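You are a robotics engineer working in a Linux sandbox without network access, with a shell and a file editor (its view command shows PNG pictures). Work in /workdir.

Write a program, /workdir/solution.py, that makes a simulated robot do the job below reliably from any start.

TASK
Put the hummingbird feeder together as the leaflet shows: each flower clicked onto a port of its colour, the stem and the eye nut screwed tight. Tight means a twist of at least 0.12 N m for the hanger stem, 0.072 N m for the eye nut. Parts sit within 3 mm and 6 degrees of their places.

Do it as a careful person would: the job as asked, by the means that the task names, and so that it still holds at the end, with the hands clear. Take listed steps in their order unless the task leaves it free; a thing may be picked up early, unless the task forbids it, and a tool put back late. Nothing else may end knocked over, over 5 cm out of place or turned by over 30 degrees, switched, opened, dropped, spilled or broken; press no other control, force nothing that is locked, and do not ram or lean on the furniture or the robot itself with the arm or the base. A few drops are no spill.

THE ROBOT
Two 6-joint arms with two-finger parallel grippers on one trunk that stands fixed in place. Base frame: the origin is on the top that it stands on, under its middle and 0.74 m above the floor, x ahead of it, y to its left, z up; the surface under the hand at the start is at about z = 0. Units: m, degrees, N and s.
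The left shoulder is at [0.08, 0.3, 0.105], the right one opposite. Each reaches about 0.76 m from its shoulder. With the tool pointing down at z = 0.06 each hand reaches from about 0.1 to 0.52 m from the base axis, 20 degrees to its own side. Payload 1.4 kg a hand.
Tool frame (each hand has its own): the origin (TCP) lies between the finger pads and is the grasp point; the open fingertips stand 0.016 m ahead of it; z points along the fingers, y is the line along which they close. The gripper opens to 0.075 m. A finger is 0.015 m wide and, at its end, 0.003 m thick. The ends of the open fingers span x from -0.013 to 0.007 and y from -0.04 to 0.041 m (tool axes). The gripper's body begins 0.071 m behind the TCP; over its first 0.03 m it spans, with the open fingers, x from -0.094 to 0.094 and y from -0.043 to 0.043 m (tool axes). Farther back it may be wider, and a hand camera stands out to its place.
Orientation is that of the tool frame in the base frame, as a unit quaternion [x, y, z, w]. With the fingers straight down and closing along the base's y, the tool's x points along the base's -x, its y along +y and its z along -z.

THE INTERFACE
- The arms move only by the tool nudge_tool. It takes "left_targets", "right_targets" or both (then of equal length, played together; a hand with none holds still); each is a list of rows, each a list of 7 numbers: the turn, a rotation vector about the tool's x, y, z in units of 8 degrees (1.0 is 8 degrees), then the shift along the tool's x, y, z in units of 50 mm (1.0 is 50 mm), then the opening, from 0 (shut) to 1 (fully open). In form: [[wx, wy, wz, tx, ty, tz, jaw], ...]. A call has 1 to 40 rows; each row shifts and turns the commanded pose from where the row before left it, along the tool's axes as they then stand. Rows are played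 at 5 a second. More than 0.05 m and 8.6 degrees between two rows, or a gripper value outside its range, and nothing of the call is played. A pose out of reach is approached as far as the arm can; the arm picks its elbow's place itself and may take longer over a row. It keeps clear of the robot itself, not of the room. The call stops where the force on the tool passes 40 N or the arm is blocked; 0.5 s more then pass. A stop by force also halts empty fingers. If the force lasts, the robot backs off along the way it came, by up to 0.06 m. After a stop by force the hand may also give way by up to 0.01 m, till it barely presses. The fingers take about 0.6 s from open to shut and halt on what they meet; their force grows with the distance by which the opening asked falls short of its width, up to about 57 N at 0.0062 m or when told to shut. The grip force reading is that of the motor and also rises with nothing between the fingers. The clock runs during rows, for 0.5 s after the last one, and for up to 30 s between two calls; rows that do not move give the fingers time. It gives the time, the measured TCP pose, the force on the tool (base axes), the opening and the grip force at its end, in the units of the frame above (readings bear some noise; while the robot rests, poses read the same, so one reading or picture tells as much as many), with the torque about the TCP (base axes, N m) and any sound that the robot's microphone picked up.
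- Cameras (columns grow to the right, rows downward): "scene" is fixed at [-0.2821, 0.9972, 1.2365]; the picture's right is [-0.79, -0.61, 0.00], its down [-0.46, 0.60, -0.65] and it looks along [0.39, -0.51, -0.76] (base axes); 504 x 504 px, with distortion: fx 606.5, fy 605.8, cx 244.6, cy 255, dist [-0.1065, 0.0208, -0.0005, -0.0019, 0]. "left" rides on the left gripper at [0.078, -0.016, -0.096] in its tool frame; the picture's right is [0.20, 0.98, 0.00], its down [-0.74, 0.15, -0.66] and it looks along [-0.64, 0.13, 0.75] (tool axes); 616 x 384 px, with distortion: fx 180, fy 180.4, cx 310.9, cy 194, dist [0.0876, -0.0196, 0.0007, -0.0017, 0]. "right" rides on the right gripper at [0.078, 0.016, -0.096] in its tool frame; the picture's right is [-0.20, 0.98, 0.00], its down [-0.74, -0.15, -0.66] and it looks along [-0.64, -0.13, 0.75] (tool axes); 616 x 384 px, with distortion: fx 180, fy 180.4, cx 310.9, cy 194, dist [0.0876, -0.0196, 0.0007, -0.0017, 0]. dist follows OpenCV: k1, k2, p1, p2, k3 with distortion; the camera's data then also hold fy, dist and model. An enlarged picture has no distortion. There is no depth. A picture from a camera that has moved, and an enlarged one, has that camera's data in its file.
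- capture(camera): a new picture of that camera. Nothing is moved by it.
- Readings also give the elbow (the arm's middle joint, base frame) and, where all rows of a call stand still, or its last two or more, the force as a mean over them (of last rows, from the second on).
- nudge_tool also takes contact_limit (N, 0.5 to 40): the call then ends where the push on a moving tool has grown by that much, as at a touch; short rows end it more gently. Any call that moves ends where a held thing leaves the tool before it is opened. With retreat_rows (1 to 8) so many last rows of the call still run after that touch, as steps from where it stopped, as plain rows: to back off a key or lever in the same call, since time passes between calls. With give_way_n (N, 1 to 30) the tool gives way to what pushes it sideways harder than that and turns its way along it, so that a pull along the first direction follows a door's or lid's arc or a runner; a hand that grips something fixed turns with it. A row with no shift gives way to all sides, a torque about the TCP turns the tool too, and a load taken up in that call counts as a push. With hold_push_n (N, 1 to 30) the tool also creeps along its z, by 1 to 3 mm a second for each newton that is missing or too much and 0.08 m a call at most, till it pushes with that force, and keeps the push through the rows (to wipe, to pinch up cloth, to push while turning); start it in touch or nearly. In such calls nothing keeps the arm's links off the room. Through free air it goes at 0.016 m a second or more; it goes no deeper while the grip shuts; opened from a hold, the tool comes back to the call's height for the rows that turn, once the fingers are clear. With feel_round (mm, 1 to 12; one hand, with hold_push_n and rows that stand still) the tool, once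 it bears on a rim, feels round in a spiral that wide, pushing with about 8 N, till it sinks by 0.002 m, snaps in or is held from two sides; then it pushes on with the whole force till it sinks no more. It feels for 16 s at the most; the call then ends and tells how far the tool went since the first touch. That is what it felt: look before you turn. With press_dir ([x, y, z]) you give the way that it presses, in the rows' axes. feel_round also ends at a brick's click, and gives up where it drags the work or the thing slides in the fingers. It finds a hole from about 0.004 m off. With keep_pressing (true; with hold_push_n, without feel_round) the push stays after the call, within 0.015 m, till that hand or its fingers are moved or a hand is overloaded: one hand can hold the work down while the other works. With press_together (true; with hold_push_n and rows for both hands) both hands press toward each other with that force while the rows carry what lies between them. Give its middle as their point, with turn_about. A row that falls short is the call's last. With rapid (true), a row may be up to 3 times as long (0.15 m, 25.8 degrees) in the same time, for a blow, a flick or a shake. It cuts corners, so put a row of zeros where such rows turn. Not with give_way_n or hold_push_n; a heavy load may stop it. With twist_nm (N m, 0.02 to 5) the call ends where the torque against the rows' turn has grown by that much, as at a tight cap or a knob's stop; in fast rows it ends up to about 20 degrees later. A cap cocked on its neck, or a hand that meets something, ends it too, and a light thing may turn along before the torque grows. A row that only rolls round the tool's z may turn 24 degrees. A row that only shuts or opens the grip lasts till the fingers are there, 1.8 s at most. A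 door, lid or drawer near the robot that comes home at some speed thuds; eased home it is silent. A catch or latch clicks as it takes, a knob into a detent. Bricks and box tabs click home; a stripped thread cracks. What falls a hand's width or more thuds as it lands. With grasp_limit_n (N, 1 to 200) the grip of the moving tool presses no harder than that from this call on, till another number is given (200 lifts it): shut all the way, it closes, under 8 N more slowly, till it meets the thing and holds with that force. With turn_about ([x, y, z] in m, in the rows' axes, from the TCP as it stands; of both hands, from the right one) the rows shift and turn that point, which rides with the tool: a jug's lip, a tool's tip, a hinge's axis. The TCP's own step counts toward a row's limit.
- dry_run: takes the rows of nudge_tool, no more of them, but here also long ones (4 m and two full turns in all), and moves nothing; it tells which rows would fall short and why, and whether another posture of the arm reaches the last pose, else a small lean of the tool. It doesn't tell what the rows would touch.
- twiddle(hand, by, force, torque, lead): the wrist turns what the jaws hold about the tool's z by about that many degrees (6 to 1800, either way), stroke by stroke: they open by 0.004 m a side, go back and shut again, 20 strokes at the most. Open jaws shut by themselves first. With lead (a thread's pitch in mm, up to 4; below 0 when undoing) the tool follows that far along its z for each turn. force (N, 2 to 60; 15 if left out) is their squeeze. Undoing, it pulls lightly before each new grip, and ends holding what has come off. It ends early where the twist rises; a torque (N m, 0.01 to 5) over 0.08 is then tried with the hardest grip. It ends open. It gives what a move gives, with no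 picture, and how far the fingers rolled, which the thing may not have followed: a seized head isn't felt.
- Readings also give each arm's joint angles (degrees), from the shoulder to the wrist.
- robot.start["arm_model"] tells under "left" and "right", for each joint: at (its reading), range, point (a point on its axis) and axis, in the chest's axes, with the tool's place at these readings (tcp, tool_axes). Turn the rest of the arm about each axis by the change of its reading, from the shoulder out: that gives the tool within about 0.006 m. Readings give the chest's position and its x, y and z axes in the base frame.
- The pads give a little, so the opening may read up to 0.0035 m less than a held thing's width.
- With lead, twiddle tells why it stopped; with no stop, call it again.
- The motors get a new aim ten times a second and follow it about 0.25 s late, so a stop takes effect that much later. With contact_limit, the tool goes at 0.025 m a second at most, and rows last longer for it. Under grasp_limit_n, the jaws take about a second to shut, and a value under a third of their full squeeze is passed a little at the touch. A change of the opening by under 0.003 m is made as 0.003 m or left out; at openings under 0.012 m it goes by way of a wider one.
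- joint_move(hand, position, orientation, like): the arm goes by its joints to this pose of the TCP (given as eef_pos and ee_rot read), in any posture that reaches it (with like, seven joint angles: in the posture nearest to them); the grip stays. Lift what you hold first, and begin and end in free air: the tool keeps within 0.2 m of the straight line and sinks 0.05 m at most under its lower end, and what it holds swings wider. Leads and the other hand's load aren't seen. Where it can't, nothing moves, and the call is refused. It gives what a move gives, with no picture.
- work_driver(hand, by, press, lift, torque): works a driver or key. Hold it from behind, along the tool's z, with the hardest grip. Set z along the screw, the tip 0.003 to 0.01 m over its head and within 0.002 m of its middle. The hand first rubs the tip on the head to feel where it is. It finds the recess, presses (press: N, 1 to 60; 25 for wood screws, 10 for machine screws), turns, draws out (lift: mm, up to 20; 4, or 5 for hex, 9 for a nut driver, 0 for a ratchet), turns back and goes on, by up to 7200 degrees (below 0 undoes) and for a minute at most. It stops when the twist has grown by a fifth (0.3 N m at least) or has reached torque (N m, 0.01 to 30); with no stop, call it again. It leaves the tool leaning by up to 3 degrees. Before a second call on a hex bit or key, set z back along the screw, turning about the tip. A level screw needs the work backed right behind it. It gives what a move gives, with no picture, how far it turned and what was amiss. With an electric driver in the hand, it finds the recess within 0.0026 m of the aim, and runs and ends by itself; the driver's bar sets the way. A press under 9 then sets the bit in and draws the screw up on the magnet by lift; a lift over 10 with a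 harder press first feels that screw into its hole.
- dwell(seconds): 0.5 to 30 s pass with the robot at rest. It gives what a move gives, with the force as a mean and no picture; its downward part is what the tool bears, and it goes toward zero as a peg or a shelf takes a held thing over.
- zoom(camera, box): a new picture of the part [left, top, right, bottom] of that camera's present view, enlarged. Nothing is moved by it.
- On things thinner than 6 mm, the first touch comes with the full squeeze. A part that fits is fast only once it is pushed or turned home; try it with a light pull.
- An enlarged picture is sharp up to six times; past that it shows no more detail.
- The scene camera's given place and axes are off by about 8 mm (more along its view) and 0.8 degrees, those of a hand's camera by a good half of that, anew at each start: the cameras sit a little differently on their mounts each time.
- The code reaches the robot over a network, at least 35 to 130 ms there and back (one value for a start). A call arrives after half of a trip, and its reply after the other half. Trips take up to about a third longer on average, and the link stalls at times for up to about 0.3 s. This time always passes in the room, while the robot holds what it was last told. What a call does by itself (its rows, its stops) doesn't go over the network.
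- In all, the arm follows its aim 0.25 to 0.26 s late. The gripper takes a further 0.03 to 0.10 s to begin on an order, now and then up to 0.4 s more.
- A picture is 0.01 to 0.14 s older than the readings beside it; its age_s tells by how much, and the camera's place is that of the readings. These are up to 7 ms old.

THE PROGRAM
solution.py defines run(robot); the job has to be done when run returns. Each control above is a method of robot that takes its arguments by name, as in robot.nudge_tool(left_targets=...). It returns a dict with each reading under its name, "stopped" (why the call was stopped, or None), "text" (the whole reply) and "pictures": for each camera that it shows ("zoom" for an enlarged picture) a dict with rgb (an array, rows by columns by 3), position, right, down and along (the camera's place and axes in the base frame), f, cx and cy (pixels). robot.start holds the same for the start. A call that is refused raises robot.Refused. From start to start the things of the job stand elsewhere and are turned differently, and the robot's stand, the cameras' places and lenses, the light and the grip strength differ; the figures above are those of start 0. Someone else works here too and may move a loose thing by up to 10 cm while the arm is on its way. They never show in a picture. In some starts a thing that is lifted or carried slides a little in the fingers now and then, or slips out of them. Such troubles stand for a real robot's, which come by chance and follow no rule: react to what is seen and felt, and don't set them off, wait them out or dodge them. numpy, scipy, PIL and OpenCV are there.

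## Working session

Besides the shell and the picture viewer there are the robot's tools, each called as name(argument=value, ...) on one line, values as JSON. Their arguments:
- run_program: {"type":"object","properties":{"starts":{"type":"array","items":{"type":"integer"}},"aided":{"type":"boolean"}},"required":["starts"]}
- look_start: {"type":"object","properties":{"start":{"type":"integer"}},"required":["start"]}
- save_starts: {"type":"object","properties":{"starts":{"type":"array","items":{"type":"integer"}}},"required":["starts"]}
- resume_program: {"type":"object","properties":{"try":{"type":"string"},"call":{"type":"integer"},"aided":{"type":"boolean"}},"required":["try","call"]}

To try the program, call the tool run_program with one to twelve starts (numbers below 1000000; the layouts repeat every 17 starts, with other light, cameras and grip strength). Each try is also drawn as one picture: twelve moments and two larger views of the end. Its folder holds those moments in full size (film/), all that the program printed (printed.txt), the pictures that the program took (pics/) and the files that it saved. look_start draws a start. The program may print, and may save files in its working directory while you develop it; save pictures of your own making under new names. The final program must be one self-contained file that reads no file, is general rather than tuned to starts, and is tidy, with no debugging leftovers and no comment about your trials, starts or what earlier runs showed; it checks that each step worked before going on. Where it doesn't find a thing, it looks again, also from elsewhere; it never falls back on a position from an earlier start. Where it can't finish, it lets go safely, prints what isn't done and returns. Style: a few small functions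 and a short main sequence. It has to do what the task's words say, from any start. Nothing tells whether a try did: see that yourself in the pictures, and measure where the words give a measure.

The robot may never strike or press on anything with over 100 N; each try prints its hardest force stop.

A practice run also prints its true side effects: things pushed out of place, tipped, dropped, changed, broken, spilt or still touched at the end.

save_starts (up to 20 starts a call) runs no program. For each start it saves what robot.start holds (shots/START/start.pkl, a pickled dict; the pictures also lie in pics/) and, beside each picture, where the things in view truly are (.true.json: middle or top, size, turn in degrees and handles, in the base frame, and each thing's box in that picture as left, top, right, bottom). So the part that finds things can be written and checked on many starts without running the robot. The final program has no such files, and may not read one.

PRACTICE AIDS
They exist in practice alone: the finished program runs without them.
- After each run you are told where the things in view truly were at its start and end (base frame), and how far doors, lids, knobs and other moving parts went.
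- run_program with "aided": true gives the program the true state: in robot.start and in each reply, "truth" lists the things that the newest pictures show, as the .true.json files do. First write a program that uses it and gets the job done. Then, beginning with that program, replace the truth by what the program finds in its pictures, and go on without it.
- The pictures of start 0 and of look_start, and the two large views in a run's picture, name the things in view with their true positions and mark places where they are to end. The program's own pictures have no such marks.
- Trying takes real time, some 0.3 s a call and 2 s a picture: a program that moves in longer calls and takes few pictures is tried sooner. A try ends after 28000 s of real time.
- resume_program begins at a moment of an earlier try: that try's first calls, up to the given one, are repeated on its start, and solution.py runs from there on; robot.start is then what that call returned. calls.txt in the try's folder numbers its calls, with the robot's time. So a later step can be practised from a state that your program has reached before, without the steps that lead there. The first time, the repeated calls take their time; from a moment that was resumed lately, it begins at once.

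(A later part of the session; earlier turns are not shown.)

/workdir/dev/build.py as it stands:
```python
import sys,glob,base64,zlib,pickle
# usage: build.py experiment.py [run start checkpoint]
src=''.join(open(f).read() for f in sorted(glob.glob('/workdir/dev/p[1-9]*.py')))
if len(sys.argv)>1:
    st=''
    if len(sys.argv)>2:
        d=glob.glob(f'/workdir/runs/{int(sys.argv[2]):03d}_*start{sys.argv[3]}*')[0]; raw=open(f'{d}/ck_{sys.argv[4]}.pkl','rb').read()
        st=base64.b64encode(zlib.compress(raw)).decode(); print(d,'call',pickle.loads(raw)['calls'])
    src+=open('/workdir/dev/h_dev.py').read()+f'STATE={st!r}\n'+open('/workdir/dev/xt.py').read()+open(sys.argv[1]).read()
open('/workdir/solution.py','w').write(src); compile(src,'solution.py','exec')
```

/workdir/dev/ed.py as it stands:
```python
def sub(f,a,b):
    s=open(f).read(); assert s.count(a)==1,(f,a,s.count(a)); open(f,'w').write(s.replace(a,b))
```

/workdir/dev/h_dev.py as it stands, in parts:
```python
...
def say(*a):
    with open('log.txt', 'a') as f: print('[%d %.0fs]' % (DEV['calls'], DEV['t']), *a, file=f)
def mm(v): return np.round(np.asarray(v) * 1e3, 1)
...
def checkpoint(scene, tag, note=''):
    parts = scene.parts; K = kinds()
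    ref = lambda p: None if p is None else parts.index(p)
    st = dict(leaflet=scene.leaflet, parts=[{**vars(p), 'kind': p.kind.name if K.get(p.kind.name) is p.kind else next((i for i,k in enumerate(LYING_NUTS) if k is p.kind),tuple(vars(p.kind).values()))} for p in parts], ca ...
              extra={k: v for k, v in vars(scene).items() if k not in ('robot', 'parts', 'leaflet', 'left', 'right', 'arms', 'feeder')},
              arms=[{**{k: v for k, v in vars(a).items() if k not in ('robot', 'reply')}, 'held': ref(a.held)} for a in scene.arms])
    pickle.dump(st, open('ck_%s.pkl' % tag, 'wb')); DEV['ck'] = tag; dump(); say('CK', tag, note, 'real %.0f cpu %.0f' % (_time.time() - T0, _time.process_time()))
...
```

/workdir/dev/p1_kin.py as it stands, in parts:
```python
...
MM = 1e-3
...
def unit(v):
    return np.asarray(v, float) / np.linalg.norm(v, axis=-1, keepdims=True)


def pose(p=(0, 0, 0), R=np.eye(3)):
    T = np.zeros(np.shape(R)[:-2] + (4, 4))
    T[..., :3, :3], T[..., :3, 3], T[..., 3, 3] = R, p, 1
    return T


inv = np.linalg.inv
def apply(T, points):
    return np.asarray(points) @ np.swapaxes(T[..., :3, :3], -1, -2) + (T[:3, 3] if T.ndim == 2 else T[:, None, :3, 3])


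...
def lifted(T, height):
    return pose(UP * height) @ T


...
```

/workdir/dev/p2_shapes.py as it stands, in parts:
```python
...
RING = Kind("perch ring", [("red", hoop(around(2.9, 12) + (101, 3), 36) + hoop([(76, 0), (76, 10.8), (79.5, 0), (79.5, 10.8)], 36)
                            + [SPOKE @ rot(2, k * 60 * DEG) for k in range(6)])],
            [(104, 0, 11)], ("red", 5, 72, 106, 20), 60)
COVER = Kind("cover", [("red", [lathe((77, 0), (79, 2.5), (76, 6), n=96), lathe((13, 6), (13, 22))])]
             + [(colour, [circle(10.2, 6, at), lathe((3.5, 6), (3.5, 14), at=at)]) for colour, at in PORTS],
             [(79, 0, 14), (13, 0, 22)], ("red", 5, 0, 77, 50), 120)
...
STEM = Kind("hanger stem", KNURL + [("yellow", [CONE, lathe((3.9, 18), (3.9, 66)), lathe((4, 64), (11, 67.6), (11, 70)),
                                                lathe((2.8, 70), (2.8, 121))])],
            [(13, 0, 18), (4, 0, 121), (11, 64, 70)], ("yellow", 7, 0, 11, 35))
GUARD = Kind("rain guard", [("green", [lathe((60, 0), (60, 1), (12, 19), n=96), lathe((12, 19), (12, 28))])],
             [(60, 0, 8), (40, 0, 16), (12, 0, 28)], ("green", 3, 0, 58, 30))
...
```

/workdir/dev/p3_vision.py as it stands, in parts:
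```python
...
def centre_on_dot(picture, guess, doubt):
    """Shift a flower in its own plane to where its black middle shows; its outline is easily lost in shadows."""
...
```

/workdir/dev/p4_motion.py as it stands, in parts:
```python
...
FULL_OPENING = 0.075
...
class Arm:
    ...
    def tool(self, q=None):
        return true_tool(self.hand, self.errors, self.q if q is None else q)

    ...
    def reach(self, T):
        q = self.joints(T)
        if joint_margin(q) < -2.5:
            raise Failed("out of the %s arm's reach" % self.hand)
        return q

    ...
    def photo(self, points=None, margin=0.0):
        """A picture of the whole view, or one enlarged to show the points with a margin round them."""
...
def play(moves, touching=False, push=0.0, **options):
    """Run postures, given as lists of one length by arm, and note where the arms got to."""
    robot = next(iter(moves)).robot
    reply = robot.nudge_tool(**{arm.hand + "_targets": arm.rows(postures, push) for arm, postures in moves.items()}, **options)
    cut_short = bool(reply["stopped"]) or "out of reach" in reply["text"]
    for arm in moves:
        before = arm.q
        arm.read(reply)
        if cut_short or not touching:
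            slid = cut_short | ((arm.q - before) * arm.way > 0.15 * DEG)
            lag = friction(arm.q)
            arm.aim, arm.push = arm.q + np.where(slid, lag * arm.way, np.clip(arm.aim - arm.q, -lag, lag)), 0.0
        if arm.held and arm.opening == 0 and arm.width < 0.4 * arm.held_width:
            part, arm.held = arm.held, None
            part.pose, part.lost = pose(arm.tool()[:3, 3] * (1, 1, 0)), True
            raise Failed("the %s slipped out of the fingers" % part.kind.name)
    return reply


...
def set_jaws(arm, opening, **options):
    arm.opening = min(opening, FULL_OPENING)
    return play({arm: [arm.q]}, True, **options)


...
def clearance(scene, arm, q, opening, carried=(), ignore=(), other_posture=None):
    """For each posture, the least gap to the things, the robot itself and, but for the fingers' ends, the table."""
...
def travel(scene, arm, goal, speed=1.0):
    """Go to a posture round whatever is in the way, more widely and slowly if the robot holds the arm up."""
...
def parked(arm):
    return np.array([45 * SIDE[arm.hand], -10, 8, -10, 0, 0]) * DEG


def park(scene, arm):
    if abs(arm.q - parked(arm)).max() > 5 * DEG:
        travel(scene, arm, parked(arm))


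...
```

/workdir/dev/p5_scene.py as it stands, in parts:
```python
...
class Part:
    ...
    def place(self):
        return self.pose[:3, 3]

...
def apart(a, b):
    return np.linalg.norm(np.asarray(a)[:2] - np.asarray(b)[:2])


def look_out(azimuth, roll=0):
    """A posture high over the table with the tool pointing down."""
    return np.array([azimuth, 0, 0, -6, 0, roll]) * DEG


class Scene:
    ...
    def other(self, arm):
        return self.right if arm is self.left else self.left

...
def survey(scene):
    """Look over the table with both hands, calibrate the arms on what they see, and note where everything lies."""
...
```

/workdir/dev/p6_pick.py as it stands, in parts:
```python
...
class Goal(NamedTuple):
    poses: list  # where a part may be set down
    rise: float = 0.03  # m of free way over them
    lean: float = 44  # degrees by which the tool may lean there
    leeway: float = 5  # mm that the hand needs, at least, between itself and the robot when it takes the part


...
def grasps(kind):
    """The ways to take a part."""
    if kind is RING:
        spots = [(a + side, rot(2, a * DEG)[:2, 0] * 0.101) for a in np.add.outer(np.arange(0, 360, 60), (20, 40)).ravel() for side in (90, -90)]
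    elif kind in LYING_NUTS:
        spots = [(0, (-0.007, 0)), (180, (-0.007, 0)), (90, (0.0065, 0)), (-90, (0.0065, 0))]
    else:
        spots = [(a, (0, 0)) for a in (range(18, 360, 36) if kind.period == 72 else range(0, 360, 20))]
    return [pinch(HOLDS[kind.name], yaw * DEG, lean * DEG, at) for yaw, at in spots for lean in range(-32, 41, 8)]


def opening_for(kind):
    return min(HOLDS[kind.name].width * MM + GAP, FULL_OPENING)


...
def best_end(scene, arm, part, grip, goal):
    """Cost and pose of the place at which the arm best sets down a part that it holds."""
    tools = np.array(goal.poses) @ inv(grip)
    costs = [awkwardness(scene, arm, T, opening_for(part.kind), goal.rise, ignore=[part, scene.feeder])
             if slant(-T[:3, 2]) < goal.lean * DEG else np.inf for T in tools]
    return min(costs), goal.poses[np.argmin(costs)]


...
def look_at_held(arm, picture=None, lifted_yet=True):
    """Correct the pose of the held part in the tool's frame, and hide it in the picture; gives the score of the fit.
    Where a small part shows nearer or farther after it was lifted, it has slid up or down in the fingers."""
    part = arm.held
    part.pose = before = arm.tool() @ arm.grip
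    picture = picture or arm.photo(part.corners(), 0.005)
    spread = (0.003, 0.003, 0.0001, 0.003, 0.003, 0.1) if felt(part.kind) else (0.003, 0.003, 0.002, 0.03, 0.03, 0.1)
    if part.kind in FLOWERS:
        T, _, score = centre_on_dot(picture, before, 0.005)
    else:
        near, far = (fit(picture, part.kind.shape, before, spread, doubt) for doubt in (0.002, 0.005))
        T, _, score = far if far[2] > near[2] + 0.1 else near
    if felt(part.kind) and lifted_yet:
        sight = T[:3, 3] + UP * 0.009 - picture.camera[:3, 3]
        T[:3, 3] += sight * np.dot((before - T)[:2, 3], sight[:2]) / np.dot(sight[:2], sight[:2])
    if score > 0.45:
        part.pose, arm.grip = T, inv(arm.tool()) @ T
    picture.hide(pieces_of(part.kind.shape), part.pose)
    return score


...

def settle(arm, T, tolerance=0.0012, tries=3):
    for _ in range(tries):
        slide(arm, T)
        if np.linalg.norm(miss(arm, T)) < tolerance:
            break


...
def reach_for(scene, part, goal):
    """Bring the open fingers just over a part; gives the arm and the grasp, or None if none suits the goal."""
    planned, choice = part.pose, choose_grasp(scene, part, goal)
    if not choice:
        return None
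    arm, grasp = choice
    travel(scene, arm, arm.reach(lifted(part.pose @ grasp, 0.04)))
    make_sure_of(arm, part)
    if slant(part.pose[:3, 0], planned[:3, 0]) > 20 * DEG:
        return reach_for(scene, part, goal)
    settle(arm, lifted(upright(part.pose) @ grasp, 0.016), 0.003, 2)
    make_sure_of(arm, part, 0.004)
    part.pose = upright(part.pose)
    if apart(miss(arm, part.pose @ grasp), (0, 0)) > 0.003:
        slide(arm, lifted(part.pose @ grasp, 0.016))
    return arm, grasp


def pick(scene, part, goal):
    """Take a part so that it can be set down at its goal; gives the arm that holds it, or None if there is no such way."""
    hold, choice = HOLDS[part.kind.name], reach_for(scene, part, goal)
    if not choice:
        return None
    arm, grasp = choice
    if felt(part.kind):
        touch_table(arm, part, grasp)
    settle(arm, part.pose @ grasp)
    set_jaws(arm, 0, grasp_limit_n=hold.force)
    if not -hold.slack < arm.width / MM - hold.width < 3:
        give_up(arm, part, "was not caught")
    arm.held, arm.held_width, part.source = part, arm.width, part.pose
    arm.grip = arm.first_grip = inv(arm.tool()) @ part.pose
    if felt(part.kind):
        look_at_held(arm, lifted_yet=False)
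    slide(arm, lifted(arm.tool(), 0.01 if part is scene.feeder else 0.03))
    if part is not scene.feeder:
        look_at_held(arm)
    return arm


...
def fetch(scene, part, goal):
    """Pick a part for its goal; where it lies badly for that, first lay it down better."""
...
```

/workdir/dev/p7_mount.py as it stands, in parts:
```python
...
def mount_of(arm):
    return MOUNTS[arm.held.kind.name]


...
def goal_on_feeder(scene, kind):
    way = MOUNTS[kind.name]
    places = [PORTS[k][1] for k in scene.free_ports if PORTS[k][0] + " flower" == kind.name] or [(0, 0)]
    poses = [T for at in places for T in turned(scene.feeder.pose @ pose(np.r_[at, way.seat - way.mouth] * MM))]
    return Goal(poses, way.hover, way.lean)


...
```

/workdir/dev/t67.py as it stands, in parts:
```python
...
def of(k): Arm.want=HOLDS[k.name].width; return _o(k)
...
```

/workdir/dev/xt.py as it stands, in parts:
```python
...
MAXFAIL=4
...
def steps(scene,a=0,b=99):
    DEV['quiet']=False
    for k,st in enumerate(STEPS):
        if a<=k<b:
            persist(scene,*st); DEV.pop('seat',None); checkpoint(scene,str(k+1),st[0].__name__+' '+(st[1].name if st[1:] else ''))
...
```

View /tmp/a.png

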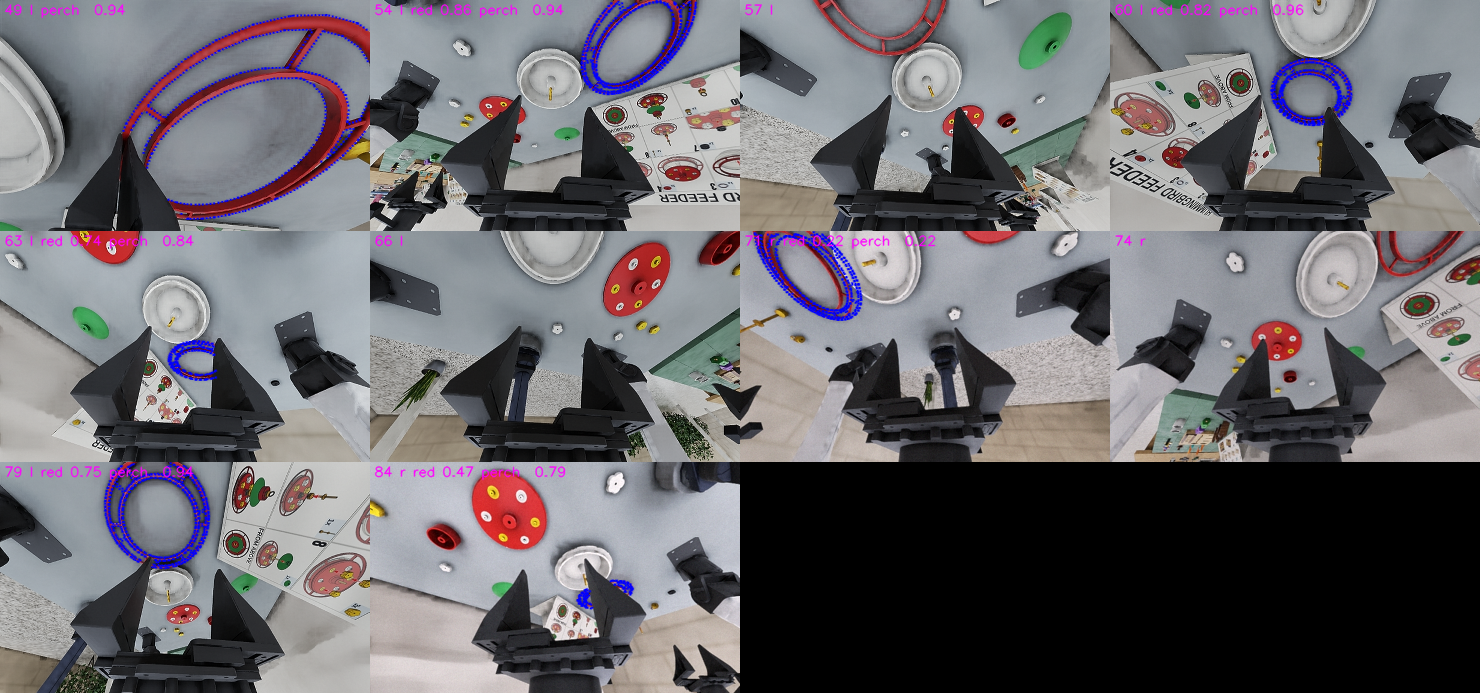

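```bash
cd /workdir/dev; cat > x12.py <<'E'
V=2; MAXFAIL=3
import os
CASES=[(RING,15),(RING,45),(RING,80),(RING,125),(COVER,8),(COVER,30),(COVER,60),(COVER,95),(COVER,135),(STEM,250),(GUARD,100),(STEM,200)]
def case(scene):
    x,y=scene.feeder.place[:2]
    L=[(.288,.194),(.258,-.185),(.274,.04),(.365,-.157),(.278,-.224),(.257,.265),(.243,-.113),(.175,-.111),(.324,.216),(.304,-.192),(.262,.205),(.295,-.231)]
    return CASES[int(np.argmin([apart((x,y),p) for p in L]))]
def drop(scene,kind,d,extra=0.0):
    part=scene.of(kind)[0]; goal=goal_on_feeder(scene,kind)
    arm=fetch(scene,part,goal); way=mount_of(arm)
    cost,T=best_end(scene,arm,part,arm.grip,goal)
    if kind is GUARD: T=lifted(T,-.08)
    T=pose(unit((part.source[:3,3]-T[:3,3])*(1,1,0))*d*MM)@lifted(T,way.hover+extra if d<150 else 0)
    travel(scene,arm,arm.reach(T@inv(arm.grip)),.7)
    arm.held=None; set_jaws(arm,opening_for(kind)+.01); part.pose,part.lost=pose(arm.tool()[:3,3]*(1,1,0)),True
    say('DROPPED',kind.name,d,mm(T[:3,3])); print('dropped',kind.name,d)
    return part
def body(scene):
    survey(scene); checkpoint(scene,'0'); kind,d=case(scene)
    if kind is not RING: steps(scene,0,1)
    if kind is GUARD: steps(scene,1,2)
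    part=drop(scene,kind,d); checkpoint(scene,'d')
    views = [(arm, look_out(azimuth, roll)) for arm in scene.arms for azimuth in range(-100, 101, 25) for roll in (-90, 0, 90)]
    views = [(arm, q) for arm, q in views if clearance(scene, arm, q, FULL_OPENING, other_posture=parked(scene.other(arm))) > 0.015]
    views.sort(key=lambda view: apart(apply(view[0].tool(view[1]), (0.02, 0, 0.2)), part.place))
    for arm, q in views[:6]:
        park(scene, scene.other(arm)); arm.opening = FULL_OPENING; travel(scene, arm, q); arm.photo()
    checkpoint(scene,'e')
E
python3 - <<'E'
from ed import sub
sub('p6_pick.py','for lean in range(-32, 41, 8)]','for lean in (*range(-32, 41, 8), 46)]')
sub('p6_pick.py','lean: float = 44  # degrees by which the tool may lean there','lean: float = 48  # degrees by which the tool may lean there')
sub('p6_pick.py','T, _, score = centre_on_dot(picture, before, 0.005)','T, _, score = centre_on_dot(picture, before, 0.005 if lifted_yet else 0.009)')
sub('p6_pick.py','''def settle(arm, T, tolerance=0.0012, tries=3):
    for _ in range(tries):''','''def settle(arm, T, tolerance):
    for _ in range(2):''')
sub('p6_pick.py','0.016), 0.003, 2)','0.016), 0.003)')
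sub('p6_pick.py','settle(arm, part.pose @ grasp)','settle(arm, part.pose @ grasp, 0.0012)')
sub('p4_motion.py','if arm.held and arm.opening == 0 and arm.width < 0.4 * arm.held_width:','if arm.held and arm.opening == 0 and (arm.width < 0.4 * arm.held_width or "left the tool" in reply["text"]):')
E
grep -n "settle(" p*.py; python3 build.py x12.py; cat t67.py
```

```text
p6_pick.py:141:def settle(arm, T, tolerance):
p6_pick.py:203:    settle(arm, lifted(upright(part.pose) @ grasp, 0.016), 0.003)
p6_pick.py:219:    settle(arm, part.pose @ grasp, 0.0012)
# kinematic mock: exercises the motion code
import dv
from dv import *
src=open('t18.py').read(); exec(src[src.index('NAME='):src.index('def lean')])
class R(Fake):
    def dry_run(s,**k):
        rows=np.array(next(iter(k.values()))); assert len(rows)<=40 and np.isfinite(rows).all()
        M[0]=max(M[0],np.linalg.norm(rows[:,:3],axis=1).sum()*8); M[1]=max(M[1],np.linalg.norm(rows[:,3:6],axis=1).sum()*.05); M[2]+=1; return {'text':''}
Fake=R; M=[0,0,0]
def fplay(moves,touching=False,push=0.,**o):
    for a,P in moves.items():
        rows=np.array(a.rows(P,push)); assert np.isfinite(rows).all() and len(rows)<=40; a.q=np.array(P[-1])
        if a.opening==0: a.width=a.want*MM
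        else: a.width=a.opening
    return {'stopped':None,'text':'snap','left_contact_force':[0,0,9],'right_contact_force':[0,0,9],'left_torque':[0,0,.3],'right_torque':[0,0,.3]}
Arm.borne=lambda s:True; dv.play=fplay; dv.look_at=lambda *a,**k:True; dv.look_at_held=lambda *a,**k:1; Arm.photo=lambda *a:None; dv.centre_on_pin=lambda *a:0
def tt(arm,part,g): pass
dv.touch_table=tt
_o=dv.opening_for
def of(k): Arm.want=HOLDS[k.name].width; return _o(k)
dv.opening_for=of
for s in map(int,sys.argv[1:]):
    sc=scene_of(s); t0=time.time(); out=[]
    for p in sc.of(NUTS[1]): p.kind=NUTS[-1]
    for st in STEPS:
        if st[0] is mount and not sc.of(st[1]) and not (st[1] is NUT and any(p.kind in NUTS for p in sc.parts)): continue
        try: st[0](sc,*st[1:])
        except Failed as e: out.append('FAILED[%s]'%e)
    print(s,'%.0fs'%(time.time()-t0),M,*out,flush=True)
```

run_program(starts=[102,103,104,105,106,107,108,109,110,111,112,101])

```text
start 102: the program ran to its end; ended at 146 s after 100 calls; force stops 0; side effects: none; picture: runs/031_start102/film.png
truly, at the start (base frame, m): nectar basin middle [0.288, 0.194, 0.042], turned -93.0 degrees; perch ring middle [0.297, 0.489, 0.006], turned -83.0 degrees; feeder cover middle [0.279, -0.076, 0.011], turned -96.0 degrees; sealing ring middle [0.01, 0.469, 0.004], turned -52.0 degrees; rain guard middle [0.457, 0.111, 0.014], turned -86.0 degrees; ant moat middle [0.441, -0.027, 0.013], turned -74.0 degrees; yellow feeding flower middle [0.575, -0.065, 0.006], turned 72.0 degrees; white feeding flower middle [0.045, -0.117, 0.006], turned -17.0 degrees; yellow feeding flower middle [0.327, -0.225, 0.006], turned -50.0 degrees; white feeding flower middle [0.155, 0.148, 0.006], turned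 -115.0 degrees; yellow feeding flower middle [0.457, -0.183, 0.006], turned 39.0 degrees; white feeding flower middle [0.069, 0.102, 0.006], turned -110.0 degrees; hanger stem middle [0.295, 0.66, 0.061], turned -90.0 degrees; eye nut middle [0.425, 0.733, 0.013], turned 108.0 degrees; leaflet middle [0.614, 0.452, 0.133], turned -85.0 degrees; notched upright middle [0.365, -0.715, 0.043], turned -82.0 degrees
truly, at the end (base frame, m): nectar basin middle [0.288, 0.194, 0.042], turned -93.0 degrees; perch ring middle [0.277, 0.245, 0.038], turned -127.0 degrees; feeder cover middle [0.279, -0.076, 0.011], turned -96.0 degrees; sealing ring middle [0.01, 0.469, 0.004], turned -52.0 degrees; rain guard middle [0.457, 0.111, 0.014], turned -86.0 degrees; ant moat middle [0.441, -0.027, 0.013], turned -74.0 degrees; yellow feeding flower middle [0.575, -0.065, 0.006], turned 72.0 degrees; white feeding flower middle [0.045, -0.117, 0.006], turned -17.0 degrees; yellow feeding flower middle [0.327, -0.225, 0.006], turned -50.0 degrees; white feeding flower middle [0.155, 0.148, 0.006], turned -115.0 degrees; white feeding flower middle [0.069, 0.102, 0.006], turned -110.0 degrees; hanger stem middle [0.295, 0.66, 0.061], turned -90.0 degrees; eye nut middle [0.425, 0.733, 0.013], turned 108.0 degrees; green treat drum middle [0.255, -0.725, 0.019], turned -83.0 degrees; notched upright middle [0.365, -0.715, 0.043], turned -82.0 degrees; treat cup middle [0.135, -0.77, 0.018], turned -90.0 degrees
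dropped perch ring 15
last CK e fails 0 real 324 cpu 59 rss 196

start 103: the program ran to its end; ended at 87 s after 67 calls; force stops 0; side effects: none; picture: runs/031_start103/film.png
truly, at the start (base frame, m): nectar basin middle [0.258, -0.185, 0.042], turned 174.0 degrees; perch ring middle [0.245, 0.098, 0.006], turned 172.0 degrees; feeder cover middle [0.123, -0.473, 0.011], turned -96.0 degrees; sealing ring middle [0.307, 0.342, 0.004], turned 32.0 degrees; rain guard middle [0.455, -0.381, 0.014], turned -57.0 degrees; ant moat middle [0.183, -0.672, 0.013], turned -84.0 degrees; yellow feeding flower middle [0.319, -0.56, 0.006], turned 1.0 degrees; white feeding flower middle [0.34, -0.649, 0.006], turned -96.0 degrees; yellow feeding flower middle [0.293, -0.474, 0.006], turned -79.0 degrees; white feeding flower middle [0.406, -0.65, 0.006], turned -8.0 degrees; yellow feeding flower middle [0.499, -0.606, 0.006], turned 159.0 degrees; white feeding flower middle [0.136, -0.337, 0.006], turned -126.0 degrees; hanger stem middle [0.333, 0.266, 0.061], turned -93.0 degrees; eye nut middle [0.419, 0.038, 0.013], turned -1.0 degrees; leaflet middle [0.585, 0.007, 0.133], turned -101.0 degrees
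truly, at the end (base frame, m): nectar basin middle [0.258, -0.185, 0.042], turned 174.0 degrees; perch ring middle [0.252, -0.12, 0.037], turned 152.0 degrees; feeder cover middle [0.123, -0.473, 0.011], turned -96.0 degrees; sealing ring middle [0.307, 0.342, 0.004], turned 32.0 degrees; rain guard middle [0.455, -0.381, 0.014], turned -57.0 degrees; yellow feeding flower middle [0.499, -0.606, 0.006], turned 159.0 degrees; white feeding flower middle [0.136, -0.337, 0.006], turned -126.0 degrees; hanger stem middle [0.333, 0.266, 0.061], turned -93.0 degrees; eye nut middle [0.419, 0.038, 0.013], turned -1.0 degrees; leaflet middle [0.585, 0.007, 0.133], turned -101.0 degrees
dropped perch ring 45
last CK e fails 0 real 190 cpu 22 rss 167

start 104: the program ran to its end; ended at 101 s after 71 calls; force stops 0; side effects: none; picture: runs/031_start104/film.png
truly, at the start (base frame, m): nectar basin middle [0.274, 0.04, 0.042], turned -68.0 degrees; perch ring middle [0.303, 0.274, 0.006], turned 89.0 degrees; feeder cover middle [0.278, -0.187, 0.011], turned 91.0 degrees; sealing ring middle [0.144, 0.43, 0.004], turned -49.0 degrees; rain guard middle [0.551, -0.089, 0.014], turned -136.0 degrees; ant moat middle [0.412, -0.296, 0.013], turned -16.0 degrees; yellow feeding flower middle [0.435, -0.421, 0.006], turned -79.0 degrees; white feeding flower middle [0.151, -0.265, 0.006], turned 47.0 degrees; yellow feeding flower middle [0.212, -0.308, 0.006], turned -4.0 degrees; white feeding flower middle [0.537, -0.29, 0.006], turned -71.0 degrees; yellow feeding flower middle [0.221, -0.372, 0.006], turned -177.0 degrees; white feeding flower middle [0.101, -0.061, 0.006], turned 81.0 degrees; hanger stem middle [0.308, 0.418, 0.061],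 turned -119.0 degrees; eye nut middle [0.231, 0.486, 0.013], turned 149.0 degrees; leaflet middle [0.574, 0.27, 0.133], turned -100.0 degrees
truly, at the end (base frame, m): nectar basin middle [0.274, 0.04, 0.042], turned -68.0 degrees; perch ring middle [0.284, 0.102, 0.037], turned 26.0 degrees; feeder cover middle [0.278, -0.187, 0.011], turned 91.0 degrees; sealing ring middle [0.144, 0.43, 0.004], turned -49.0 degrees; rain guard middle [0.551, -0.089, 0.014], turned -136.0 degrees; ant moat middle [0.412, -0.296, 0.013], turned -16.0 degrees; yellow feeding flower middle [0.435, -0.421, 0.006], turned -79.0 degrees; white feeding flower middle [0.151, -0.265, 0.006], turned 47.0 degrees; yellow feeding flower middle [0.212, -0.308, 0.006], turned -4.0 degrees; white feeding flower middle [0.537, -0.29, 0.006], turned -71.0 degrees; yellow feeding flower middle [0.221, -0.372, 0.006], turned -177.0 degrees; white feeding flower middle [0.101, -0.061, 0.006], turned 81.0 degrees; hanger stem middle [0.308, 0.418, 0.061], turned -119.0 degrees; eye nut middle [0.231, 0.486, 0.013], turned 149.0 degrees; leaflet middle [0.574, 0.27, 0.133], turned -100.0 degrees
dropped perch ring 80
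last CK e fails 0 real 229 cpu 25 rss 167

start 105: the program ran to its end; ended at 168 s after 113 calls; force stops 0; side effects: none; picture: runs/031_start105/film.png
truly, at the start (base frame, m): nectar basin middle [0.365, -0.157, 0.042], turned -179.0 degrees; perch ring middle [0.24, 0.104, 0.006], turned 82.0 degrees; feeder cover middle [0.232, -0.418, 0.011], turned -53.0 degrees; sealing ring middle [0.452, 0.136, 0.004], turned -126.0 degrees; rain guard middle [0.587, -0.308, 0.014], turned 75.0 degrees; ant moat middle [0.5, -0.454, 0.013], turned 171.0 degrees; yellow feeding flower middle [0.18, -0.578, 0.006], turned 147.0 degrees; white feeding flower middle [0.245, -0.696, 0.006], turned 165.0 degrees; yellow feeding flower middle [0.406, -0.496, 0.006], turned 154.0 degrees; white feeding flower middle [0.494, -0.595, 0.006], turned -105.0 degrees; yellow feeding flower middle [0.601, -0.483, 0.006], turned -34.0 degrees; white feeding flower middle [0.199, -0.639, 0.006], turned 139.0 degrees; hanger stem middle [0.427, 0.22, 0.061], turned -84.0 degrees; eye nut middle [0.351, 0.331, 0.013], turned -173.0 degrees; leaflet middle [0.603, 0.032, 0.133], turned -86.0 degrees
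truly, at the end (base frame, m): nectar basin middle [0.365, -0.157, 0.042], turned -179.0 degrees; perch ring middle [0.314, -0.049, 0.032], turned 26.0 degrees; feeder cover middle [0.232, -0.418, 0.011], turned -53.0 degrees; sealing ring middle [0.452, 0.136, 0.004], turned -126.0 degrees; rain guard middle [0.587, -0.308, 0.014], turned 75.0 degrees; ant moat middle [0.5, -0.454, 0.013], turned 171.0 degrees; yellow feeding flower middle [0.18, -0.578, 0.006], turned 147.0 degrees; white feeding flower middle [0.245, -0.696, 0.006], turned 165.0 degrees; yellow feeding flower middle [0.406, -0.496, 0.006], turned 154.0 degrees; white feeding flower middle [0.494, -0.595, 0.006], turned -105.0 degrees; yellow feeding flower middle [0.601, -0.483, 0.006], turned -34.0 degrees; white feeding flower middle [0.199, -0.639, 0.006], turned 139.0 degrees; hanger stem middle [0.427, 0.22, 0.061], turned -84.0 degrees; eye nut middle [0.351, 0.331, 0.013], turned -173.0 degrees; leaflet middle [0.603, 0.032, 0.133], turned -86.0 degrees
dropped perch ring 125
last CK e fails 0 real 328 cpu 54 rss 196

start 106: the program ran to its end; ended at 128 s after 101 calls; force stops 0; side effects: none; picture: runs/031_start106/film.png
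truly, at the start (base frame, m): nectar basin middle [0.278, -0.224, 0.042], turned -87.0 degrees; perch ring middle [0.301, 0.008, 0.006], turned -76.0 degrees; feeder cover middle [0.235, -0.45, 0.011], turned -70.0 degrees; sealing ring middle [0.123, -0.054, 0.004], turned 161.0 degrees; rain guard middle [0.462, -0.369, 0.014], turned -95.0 degrees; ant moat middle [0.418, -0.504, 0.013], turned -79.0 degrees; yellow feeding flower middle [0.401, -0.589, 0.006], turned 157.0 degrees; white feeding flower middle [0.113, -0.589, 0.006], turned 178.0 degrees; yellow feeding flower middle [0.291, -0.688, 0.006], turned -142.0 degrees; white feeding flower middle [0.043, -0.443, 0.006], turned 107.0 degrees; yellow feeding flower middle [0.278, -0.611, 0.006], turned 2.0 degrees; white feeding flower middle [0.444, -0.67, 0.006], turned 65.0 degrees; hanger stem middle [0.218, 0.206, 0.061], turned -129.0 degrees; eye nut middle [0.061, 0.106, 0.013], turned -164.0 degrees; leaflet middle [0.571, -0.076, 0.133], turned -89.0 degrees
truly, at the end (base frame, m): nectar basin middle [0.278, -0.224, 0.042], turned -87.0 degrees; perch ring middle [0.277, -0.225, 0.036], turned -52.0 degrees; feeder cover middle [0.259, -0.253, 0.079], turned -53.0 degrees; sealing ring middle [0.123, -0.054, 0.004], turned 161.0 degrees; ant moat middle [0.418, -0.504, 0.013], turned -79.0 degrees; white feeding flower middle [0.113, -0.589, 0.006], turned 178.0 degrees; yellow feeding flower middle [0.291, -0.688, 0.006], turned -142.0 degrees; white feeding flower middle [0.043, -0.443, 0.006], turned 107.0 degrees; yellow feeding flower middle [0.278, -0.611, 0.006], turned 2.0 degrees; eye nut middle [0.061, 0.106, 0.013], turned -164.0 degrees; leaflet middle [0.571, -0.076,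 0.133], turned -89.0 degrees
dropped cover 8
last CK e fails 1 real 271 cpu 24 rss 167

start 107: the program ran to its end; ended at 119 s after 93 calls; force stops 0; side effects: none; picture: runs/031_start107/film.png
truly, at the start (base frame, m): nectar basin middle [0.257, 0.265, 0.042], turned -97.0 degrees; perch ring middle [0.136, 0.527, 0.006], turned 65.0 degrees; feeder cover middle [0.185, 0.057, 0.011], turned -103.0 degrees; sealing ring middle [0.031, 0.749, 0.004], turned -169.0 degrees; rain guard middle [0.522, 0.183, 0.014], turned 138.0 degrees; ant moat middle [0.454, 0.007, 0.013], turned 89.0 degrees; yellow feeding flower middle [0.304, -0.275, 0.006], turned 73.0 degrees; white feeding flower middle [0.252, -0.17, 0.006], turned -89.0 degrees; yellow feeding flower middle [0.333, -0.064, 0.006], turned 46.0 degrees; white feeding flower middle [0.259, -0.081, 0.006], turned -89.0 degrees; yellow feeding flower middle [0.141, -0.117, 0.006], turned 165.0 degrees; white feeding flower middle [0.419, -0.205, 0.006], turned 9.0 degrees; hanger stem middle [0.322, 0.574, 0.061], turned -96.0 degrees; eye nut middle [0.387, 0.729, 0.013], turned -171.0 degrees; leaflet middle [0.558, 0.52, 0.133], turned -89.0 degrees; notched upright middle [0.315, -0.665, 0.043], turned -82.0 degrees
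truly, at the end (base frame, m): nectar basin middle [0.257, 0.265, 0.042], turned -97.0 degrees; perch ring middle [0.257, 0.265, 0.036], turned -14.0 degrees; feeder cover middle [0.197, 0.071, 0.011], turned -32.0 degrees; sealing ring middle [0.031, 0.749, 0.004], turned -169.0 degrees; rain guard middle [0.522, 0.183, 0.014], turned 138.0 degrees; ant moat middle [0.454, 0.007, 0.013], turned 89.0 degrees; yellow feeding flower middle [0.304, -0.275, 0.006], turned 73.0 degrees; white feeding flower middle [0.252, -0.17, 0.006], turned -89.0 degrees; white feeding flower middle [0.259, -0.081, 0.006], turned -89.0 degrees; yellow feeding flower middle [0.141, -0.117, 0.006], turned 165.0 degrees; white feeding flower middle [0.419, -0.205, 0.006], turned 9.0 degrees; hanger stem middle [0.322, 0.574, 0.061], turned -96.0 degrees; eye nut middle [0.387, 0.729, 0.013], turned -171.0 degrees; notched upright middle [0.315, -0.665, 0.043], turned -82.0 degrees; green treat drum middle [0.205, -0.675, 0.019], turned -83.0 degrees; notched upright middle [0.315, -0.74, 0.043], turned -96.0 degrees
dropped cover 30
last CK e fails 0 real 266 cpu 27 rss 167

start 108: the program ran to its end; ended at 114 s after 95 calls; force stops 0; side effects: none; picture: runs/031_start108/film.png
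truly, at the start (base frame, m): nectar basin middle [0.243, -0.113, 0.042], turned -169.0 degrees; perch ring middle [0.305, 0.149, 0.006], turned -169.0 degrees; feeder cover middle [0.224, -0.349, 0.011], turned -103.0 degrees; sealing ring middle [0.07, 0.049, 0.004], turned -76.0 degrees; rain guard middle [0.422, -0.28, 0.014], turned -91.0 degrees; ant moat middle [0.556, -0.466, 0.013], turned 136.0 degrees; yellow feeding flower middle [0.208, -0.51, 0.006], turned -169.0 degrees; white feeding flower middle [0.354, -0.42, 0.006], turned 2.0 degrees; yellow feeding flower middle [0.239, -0.604, 0.006], turned -29.0 degrees; white feeding flower middle [0.423, -0.433, 0.006], turned -144.0 degrees; yellow feeding flower middle [0.596, -0.221, 0.006], turned -34.0 degrees; white feeding flower middle [0.438, -0.085, 0.006], turned -121.0 degrees; hanger stem middle [0.342, 0.315, 0.061], turned -96.0 degrees; eye nut middle [0.048, 0.136, 0.013], turned 145.0 degrees; leaflet middle [0.626, 0.071, 0.133], turned -88.0 degrees
truly, at the end (base frame, m): nectar basin middle [0.243, -0.113, 0.042], turned -169.0 degrees; perch ring middle [0.243, -0.111, 0.036], turned -166.0 degrees; feeder cover middle [0.224, -0.281, 0.03], turned -29.0 degrees; sealing ring middle [0.07, 0.049, 0.004], turned -76.0 degrees; rain guard middle [0.422, -0.28, 0.014], turned -91.0 degrees; ant moat middle [0.556, -0.466, 0.013], turned 136.0 degrees; yellow feeding flower middle [0.208, -0.51, 0.006], turned -169.0 degrees; white feeding flower middle [0.354, -0.42, 0.006], turned 2.0 degrees; yellow feeding flower middle [0.239, -0.604, 0.006], turned -29.0 degrees; white feeding flower middle [0.423, -0.433, 0.006], turned -144.0 degrees; yellow feeding flower middle [0.596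, -0.221, 0.006], turned -34.0 degrees; white feeding flower middle [0.438, -0.085, 0.006], turned -121.0 degrees; hanger stem middle [0.342, 0.315, 0.061], turned -96.0 degrees; eye nut middle [0.048, 0.136, 0.013], turned 145.0 degrees
dropped cover 60
last CK e fails 0 real 223 cpu 23 rss 167

start 109: the program ran to its end; ended at 173 s after 128 calls; force stops 0; side effects: none; picture: runs/031_start109/film.png
truly, at the start (base frame, m): nectar basin middle [0.175, -0.111, 0.042], turned -91.0 degrees; perch ring middle [0.29, 0.176, 0.006], turned 2.0 degrees; feeder cover middle [0.269, -0.325, 0.011], turned 97.0 degrees; sealing ring middle [0.146, 0.215, 0.004], turned 148.0 degrees; rain guard middle [0.445, -0.234, 0.014], turned -96.0 degrees; ant moat middle [0.547, -0.392, 0.013], turned -11.0 degrees; yellow feeding flower middle [0.112, -0.536, 0.006], turned -24.0 degrees; white feeding flower middle [0.122, -0.394, 0.006], turned -13.0 degrees; yellow feeding flower middle [0.232, -0.509, 0.006], turned -81.0 degrees; white feeding flower middle [0.56, -0.227, 0.006], turned 47.0 degrees; yellow feeding flower middle [0.339, -0.508, 0.006], turned 154.0 degrees; white feeding flower middle [0.405, -0.462, 0.006], turned -52.0 degrees; hanger stem middle [0.248, 0.346, 0.061], turned -122.0 degrees; eye nut middle [0.125, 0.116, 0.013], turned -149.0 degrees; leaflet middle [0.584, 0.073, 0.133], turned -99.0 degrees
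truly, at the end (base frame, m): nectar basin middle [0.175, -0.111, 0.042], turned -91.0 degrees; perch ring middle [0.175, -0.11, 0.036], turned -10.0 degrees; feeder cover middle [0.241, -0.249, 0.033], turned 172.0 degrees; sealing ring middle [0.146, 0.215, 0.004], turned 148.0 degrees; rain guard middle [0.445, -0.234, 0.014], turned -96.0 degrees; ant moat middle [0.547, -0.392, 0.013], turned -11.0 degrees; yellow feeding flower middle [0.112, -0.536, 0.006], turned -24.0 degrees; white feeding flower middle [0.122, -0.394, 0.006], turned -13.0 degrees; yellow feeding flower middle [0.232, -0.509, 0.006], turned -81.0 degrees; white feeding flower middle [0.56, -0.227, 0.006], turned 47.0 degrees; yellow feeding flower middle [0.339, -0.508, 0.006], turned 154.0 degrees; white feeding flower middle [0.405, -0.462, 0.006], turned -52.0 degrees; hanger stem middle [0.248, 0.346, 0.061], turned -122.0 degrees; eye nut middle [0.125, 0.116, 0.013], turned -149.0 degrees; leaflet middle [0.584, 0.073, 0.133], turned -99.0 degrees
dropped cover 95
last CK e fails 0 real 339 cpu 56 rss 196

start 110: the program ran to its end; ended at 119 s after 93 calls; force stops 0; side effects: none; picture: runs/031_start110/film.png
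truly, at the start (base frame, m): nectar basin middle [0.324, 0.216, 0.042], turned -106.0 degrees; perch ring middle [0.206, 0.494, 0.006], turned -4.0 degrees; feeder cover middle [0.204, -0.026, 0.011], turned 130.0 degrees; sealing ring middle [0.282, 0.725, 0.004], turned 33.0 degrees; rain guard middle [0.591, 0.073, 0.014], turned -134.0 degrees; ant moat middle [0.337, -0.304, 0.013], turned -46.0 degrees; yellow feeding flower middle [0.553, -0.189, 0.006], turned 82.0 degrees; white feeding flower middle [0.404, 0.032, 0.006], turned 149.0 degrees; yellow feeding flower middle [0.164, -0.178, 0.006], turned 5.0 degrees; white feeding flower middle [0.097, 0.179, 0.006], turned -9.0 degrees; yellow feeding flower middle [0.55, -0.043, 0.006], turned 83.0 degrees; white feeding flower middle [0.478, -0.061, 0.006], turned -112.0 degrees; hanger stem middle [0.391, 0.586, 0.061], turned -53.0 degrees; eye nut middle [0.343, 0.682, 0.013], turned -147.0 degrees; leaflet middle [0.624, 0.444, 0.133], turned -89.0 degrees; notched upright middle [0.365, -0.715, 0.043], turned -82.0 degrees
truly, at the end (base frame, m): nectar basin middle [0.324, 0.216, 0.042], turned -106.0 degrees; perch ring middle [0.323, 0.217, 0.036], turned -74.0 degrees; feeder cover middle [0.258, 0.087, 0.034], turned -174.0 degrees; sealing ring middle [0.282, 0.725, 0.004], turned 33.0 degrees; rain guard middle [0.591, 0.073, 0.014], turned -134.0 degrees; ant moat middle [0.337, -0.304, 0.013], turned -46.0 degrees; white feeding flower middle [0.404, 0.032, 0.006], turned 149.0 degrees; yellow feeding flower middle [0.164, -0.178, 0.006], turned 5.0 degrees; yellow feeding flower middle [0.55, -0.043, 0.006], turned 83.0 degrees; white feeding flower middle [0.478, -0.061, 0.006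], turned -112.0 degrees; hanger stem middle [0.391, 0.586, 0.061], turned -53.0 degrees; eye nut middle [0.343, 0.682, 0.013], turned -147.0 degrees; green treat drum middle [0.255, -0.725, 0.019], turned -83.0 degrees; notched upright middle [0.365, -0.715, 0.043], turned -82.0 degrees; treat cup middle [0.135, -0.77, 0.018], turned -90.0 degrees; notched upright middle [0.365, -0.79, 0.043], turned -96.0 degrees
dropped cover 135
last CK e fails 0 real 248 cpu 25 rss 167

start 111: the program ran to its end; ended at 135 s after 101 calls; force stops 0; side effects: none; picture: runs/031_start111/film.png
truly, at the start (base frame, m): nectar basin middle [0.304, -0.192, 0.042], turned -92.0 degrees; perch ring middle [0.26, 0.026, 0.006], turned 83.0 degrees; feeder cover middle [0.294, -0.401, 0.011], turned -76.0 degrees; sealing ring middle [0.176, 0.238, 0.004], turned 22.0 degrees; rain guard middle [0.524, -0.335, 0.014], turned 99.0 degrees; ant moat middle [0.469, -0.53, 0.013], turned 43.0 degrees; yellow feeding flower middle [0.129, -0.469, 0.006], turned -29.0 degrees; white feeding flower middle [0.315, -0.61, 0.006], turned -117.0 degrees; yellow feeding flower middle [0.394, -0.613, 0.006], turned 153.0 degrees; white feeding flower middle [0.027, -0.61, 0.006], turned 121.0 degrees; yellow feeding flower middle [0.303, -0.542, 0.006], turned -93.0 degrees; white feeding flower middle [0.122, -0.619, 0.006], turned 170.0 degrees; hanger stem middle [0.487, 0.229, 0.061], turned -56.0 degrees; eye nut middle [0.277, 0.287, 0.013], turned -5.0 degrees; leaflet middle [0.63, 0.039, 0.133], turned -87.0 degrees
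truly, at the end (base frame, m): nectar basin middle [0.304, -0.192, 0.042], turned -92.0 degrees; perch ring middle [0.304, -0.192, 0.036], turned 47.0 degrees; feeder cover middle [0.294, -0.401, 0.011], turned -76.0 degrees; sealing ring middle [0.176, 0.238, 0.004], turned 22.0 degrees; rain guard middle [0.524, -0.335, 0.014], turned 99.0 degrees; ant moat middle [0.469, -0.53, 0.013], turned 43.0 degrees; yellow feeding flower middle [0.129, -0.469, 0.006], turned -29.0 degrees; white feeding flower middle [0.315, -0.61, 0.006], turned -117.0 degrees; yellow feeding flower middle [0.394, -0.613, 0.006], turned 153.0 degrees; white feeding flower middle [0.027, -0.61, 0.006], turned 121.0 degrees; yellow feeding flower middle [0.303, -0.542, 0.006], turned -93.0 degrees; white feeding flower middle [0.122, -0.619, 0.006], turned 170.0 degrees; hanger stem middle [0.317, 0.07, 0.011], turned -116.0 degrees; eye nut middle [0.277, 0.287, 0.013], turned -5.0 degrees; leaflet middle [0.63, 0.039, 0.133], turned -87.0 degrees
dropped hanger stem 250
last CK e fails 0 real 267 cpu 24 rss 167

start 112: the program ran to its end; ended at 146 s after 120 calls; force stops 0; side effects: none; picture: runs/031_start112/film.png
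truly, at the start (base frame, m): nectar basin middle [0.262, 0.205, 0.042], turned -78.0 degrees; perch ring middle [0.353, 0.449, 0.006], turned 89.0 degrees; feeder cover middle [0.162, -0.01, 0.011], turned 164.0 degrees; sealing ring middle [0.064, 0.458, 0.004], turned 47.0 degrees; rain guard middle [0.451, 0.094, 0.014], turned -170.0 degrees; ant moat middle [0.517, -0.073, 0.013], turned 41.0 degrees; yellow feeding flower middle [0.186, -0.252, 0.006], turned -49.0 degrees; white feeding flower middle [0.128, -0.147, 0.006], turned 161.0 degrees; yellow feeding flower middle [0.444, -0.178, 0.006], turned 127.0 degrees; white feeding flower middle [0.247, -0.154, 0.006], turned 95.0 degrees; yellow feeding flower middle [0.34, -0.28, 0.006], turned 80.0 degrees; white feeding flower middle [0.254, -0.204, 0.006], turned 21.0 degrees; hanger stem middle [0.467, 0.587, 0.061], turned -74.0 degrees; eye nut middle [0.26, 0.6, 0.013], turned 61.0 degrees; leaflet middle [0.64, 0.389, 0.133], turned -90.0 degrees
truly, at the end (base frame, m): nectar basin middle [0.262, 0.205, 0.042], turned -78.0 degrees; perch ring middle [0.262, 0.207, 0.036], turned 30.0 degrees; feeder cover middle [0.262, 0.206, 0.053], turned -151.0 degrees; sealing ring middle [0.064, 0.458, 0.004], turned 47.0 degrees; rain guard middle [0.362, 0.15, 0.04], turned 174.0 degrees; ant moat middle [0.517, -0.073, 0.013], turned 41.0 degrees; yellow feeding flower middle [0.186, -0.252, 0.006], turned -49.0 degrees; white feeding flower middle [0.128, -0.147, 0.006], turned 161.0 degrees; yellow feeding flower middle [0.444, -0.178, 0.006], turned 127.0 degrees; white feeding flower middle [0.247, -0.154, 0.006], turned 95.0 degrees; yellow feeding flower middle [0.34, -0.28, 0.006], turned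 80.0 degrees; white feeding flower middle [0.254, -0.204, 0.006], turned 21.0 degrees; hanger stem middle [0.467, 0.587, 0.061], turned -74.0 degrees; eye nut middle [0.26, 0.6, 0.013], turned 61.0 degrees; green treat drum middle [0.255, -0.725, 0.019], turned -83.0 degrees; notched upright middle [0.365, -0.715, 0.043], turned -82.0 degrees
dropped rain guard 100
last CK e fails 0 real 290 cpu 26 rss 167

start 101: the program ran to its end; ended at 180 s after 143 calls; force stops 0; side effects: none; picture: runs/031_start101/film.png
truly, at the start (base frame, m): nectar basin middle [0.295, -0.231, 0.042], turned -93.0 degrees; perch ring middle [0.232, 0.038, 0.006], turned -86.0 degrees; feeder cover middle [0.275, -0.438, 0.011], turned -101.0 degrees; sealing ring middle [0.307, 0.211, 0.004], turned -177.0 degrees; rain guard middle [0.488, -0.405, 0.014], turned 91.0 degrees; ant moat middle [0.097, -0.514, 0.013], turned 172.0 degrees; yellow feeding flower middle [0.148, -0.437, 0.006], turned -156.0 degrees; white feeding flower middle [0.546, -0.508, 0.006], turned -138.0 degrees; yellow feeding flower middle [0.326, -0.581, 0.006], turned -99.0 degrees; white feeding flower middle [0.052, -0.706, 0.006], turned 106.0 degrees; yellow feeding flower middle [0.105, -0.64, 0.006], turned 105.0 degrees; white feeding flower middle [0.441, -0.576, 0.006], turned 98.0 degrees; hanger stem middle [0.434, 0.17, 0.061], turned -57.0 degrees; eye nut middle [0.127, 0.197, 0.013], turned -111.0 degrees; leaflet middle [0.562, -0.095, 0.133], turned -95.0 degrees
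truly, at the end (base frame, m): nectar basin middle [0.294, -0.234, 0.042], turned -92.0 degrees; perch ring middle [0.293, -0.235, 0.036], turned -167.0 degrees; feeder cover middle [0.275, -0.438, 0.011], turned -101.0 degrees; sealing ring middle [0.307, 0.211, 0.004], turned -177.0 degrees; rain guard middle [0.488, -0.405, 0.014], turned 91.0 degrees; ant moat middle [0.097, -0.514, 0.013], turned 172.0 degrees; yellow feeding flower middle [0.148, -0.437, 0.006], turned -156.0 degrees; white feeding flower middle [0.546, -0.508, 0.006], turned -138.0 degrees; yellow feeding flower middle [0.326, -0.581, 0.006], turned -99.0 degrees; white feeding flower middle [0.052, -0.706, 0.006], turned 106.0 degrees; yellow feeding flower middle [0.105, -0.64, 0.006], turned 105.0 degrees; white feeding flower middle [0.441, -0.576, 0.006], turned 98.0 degrees; hanger stem middle [0.409, -0.395, 0.061], turned -86.0 degrees; eye nut middle [0.127, 0.197, 0.013], turned -111.0 degrees; leaflet middle [0.562, -0.095, 0.133], turned -95.0 degrees
dropped hanger stem 200
last CK e fails 1 real 318 cpu 25 rss 167
```

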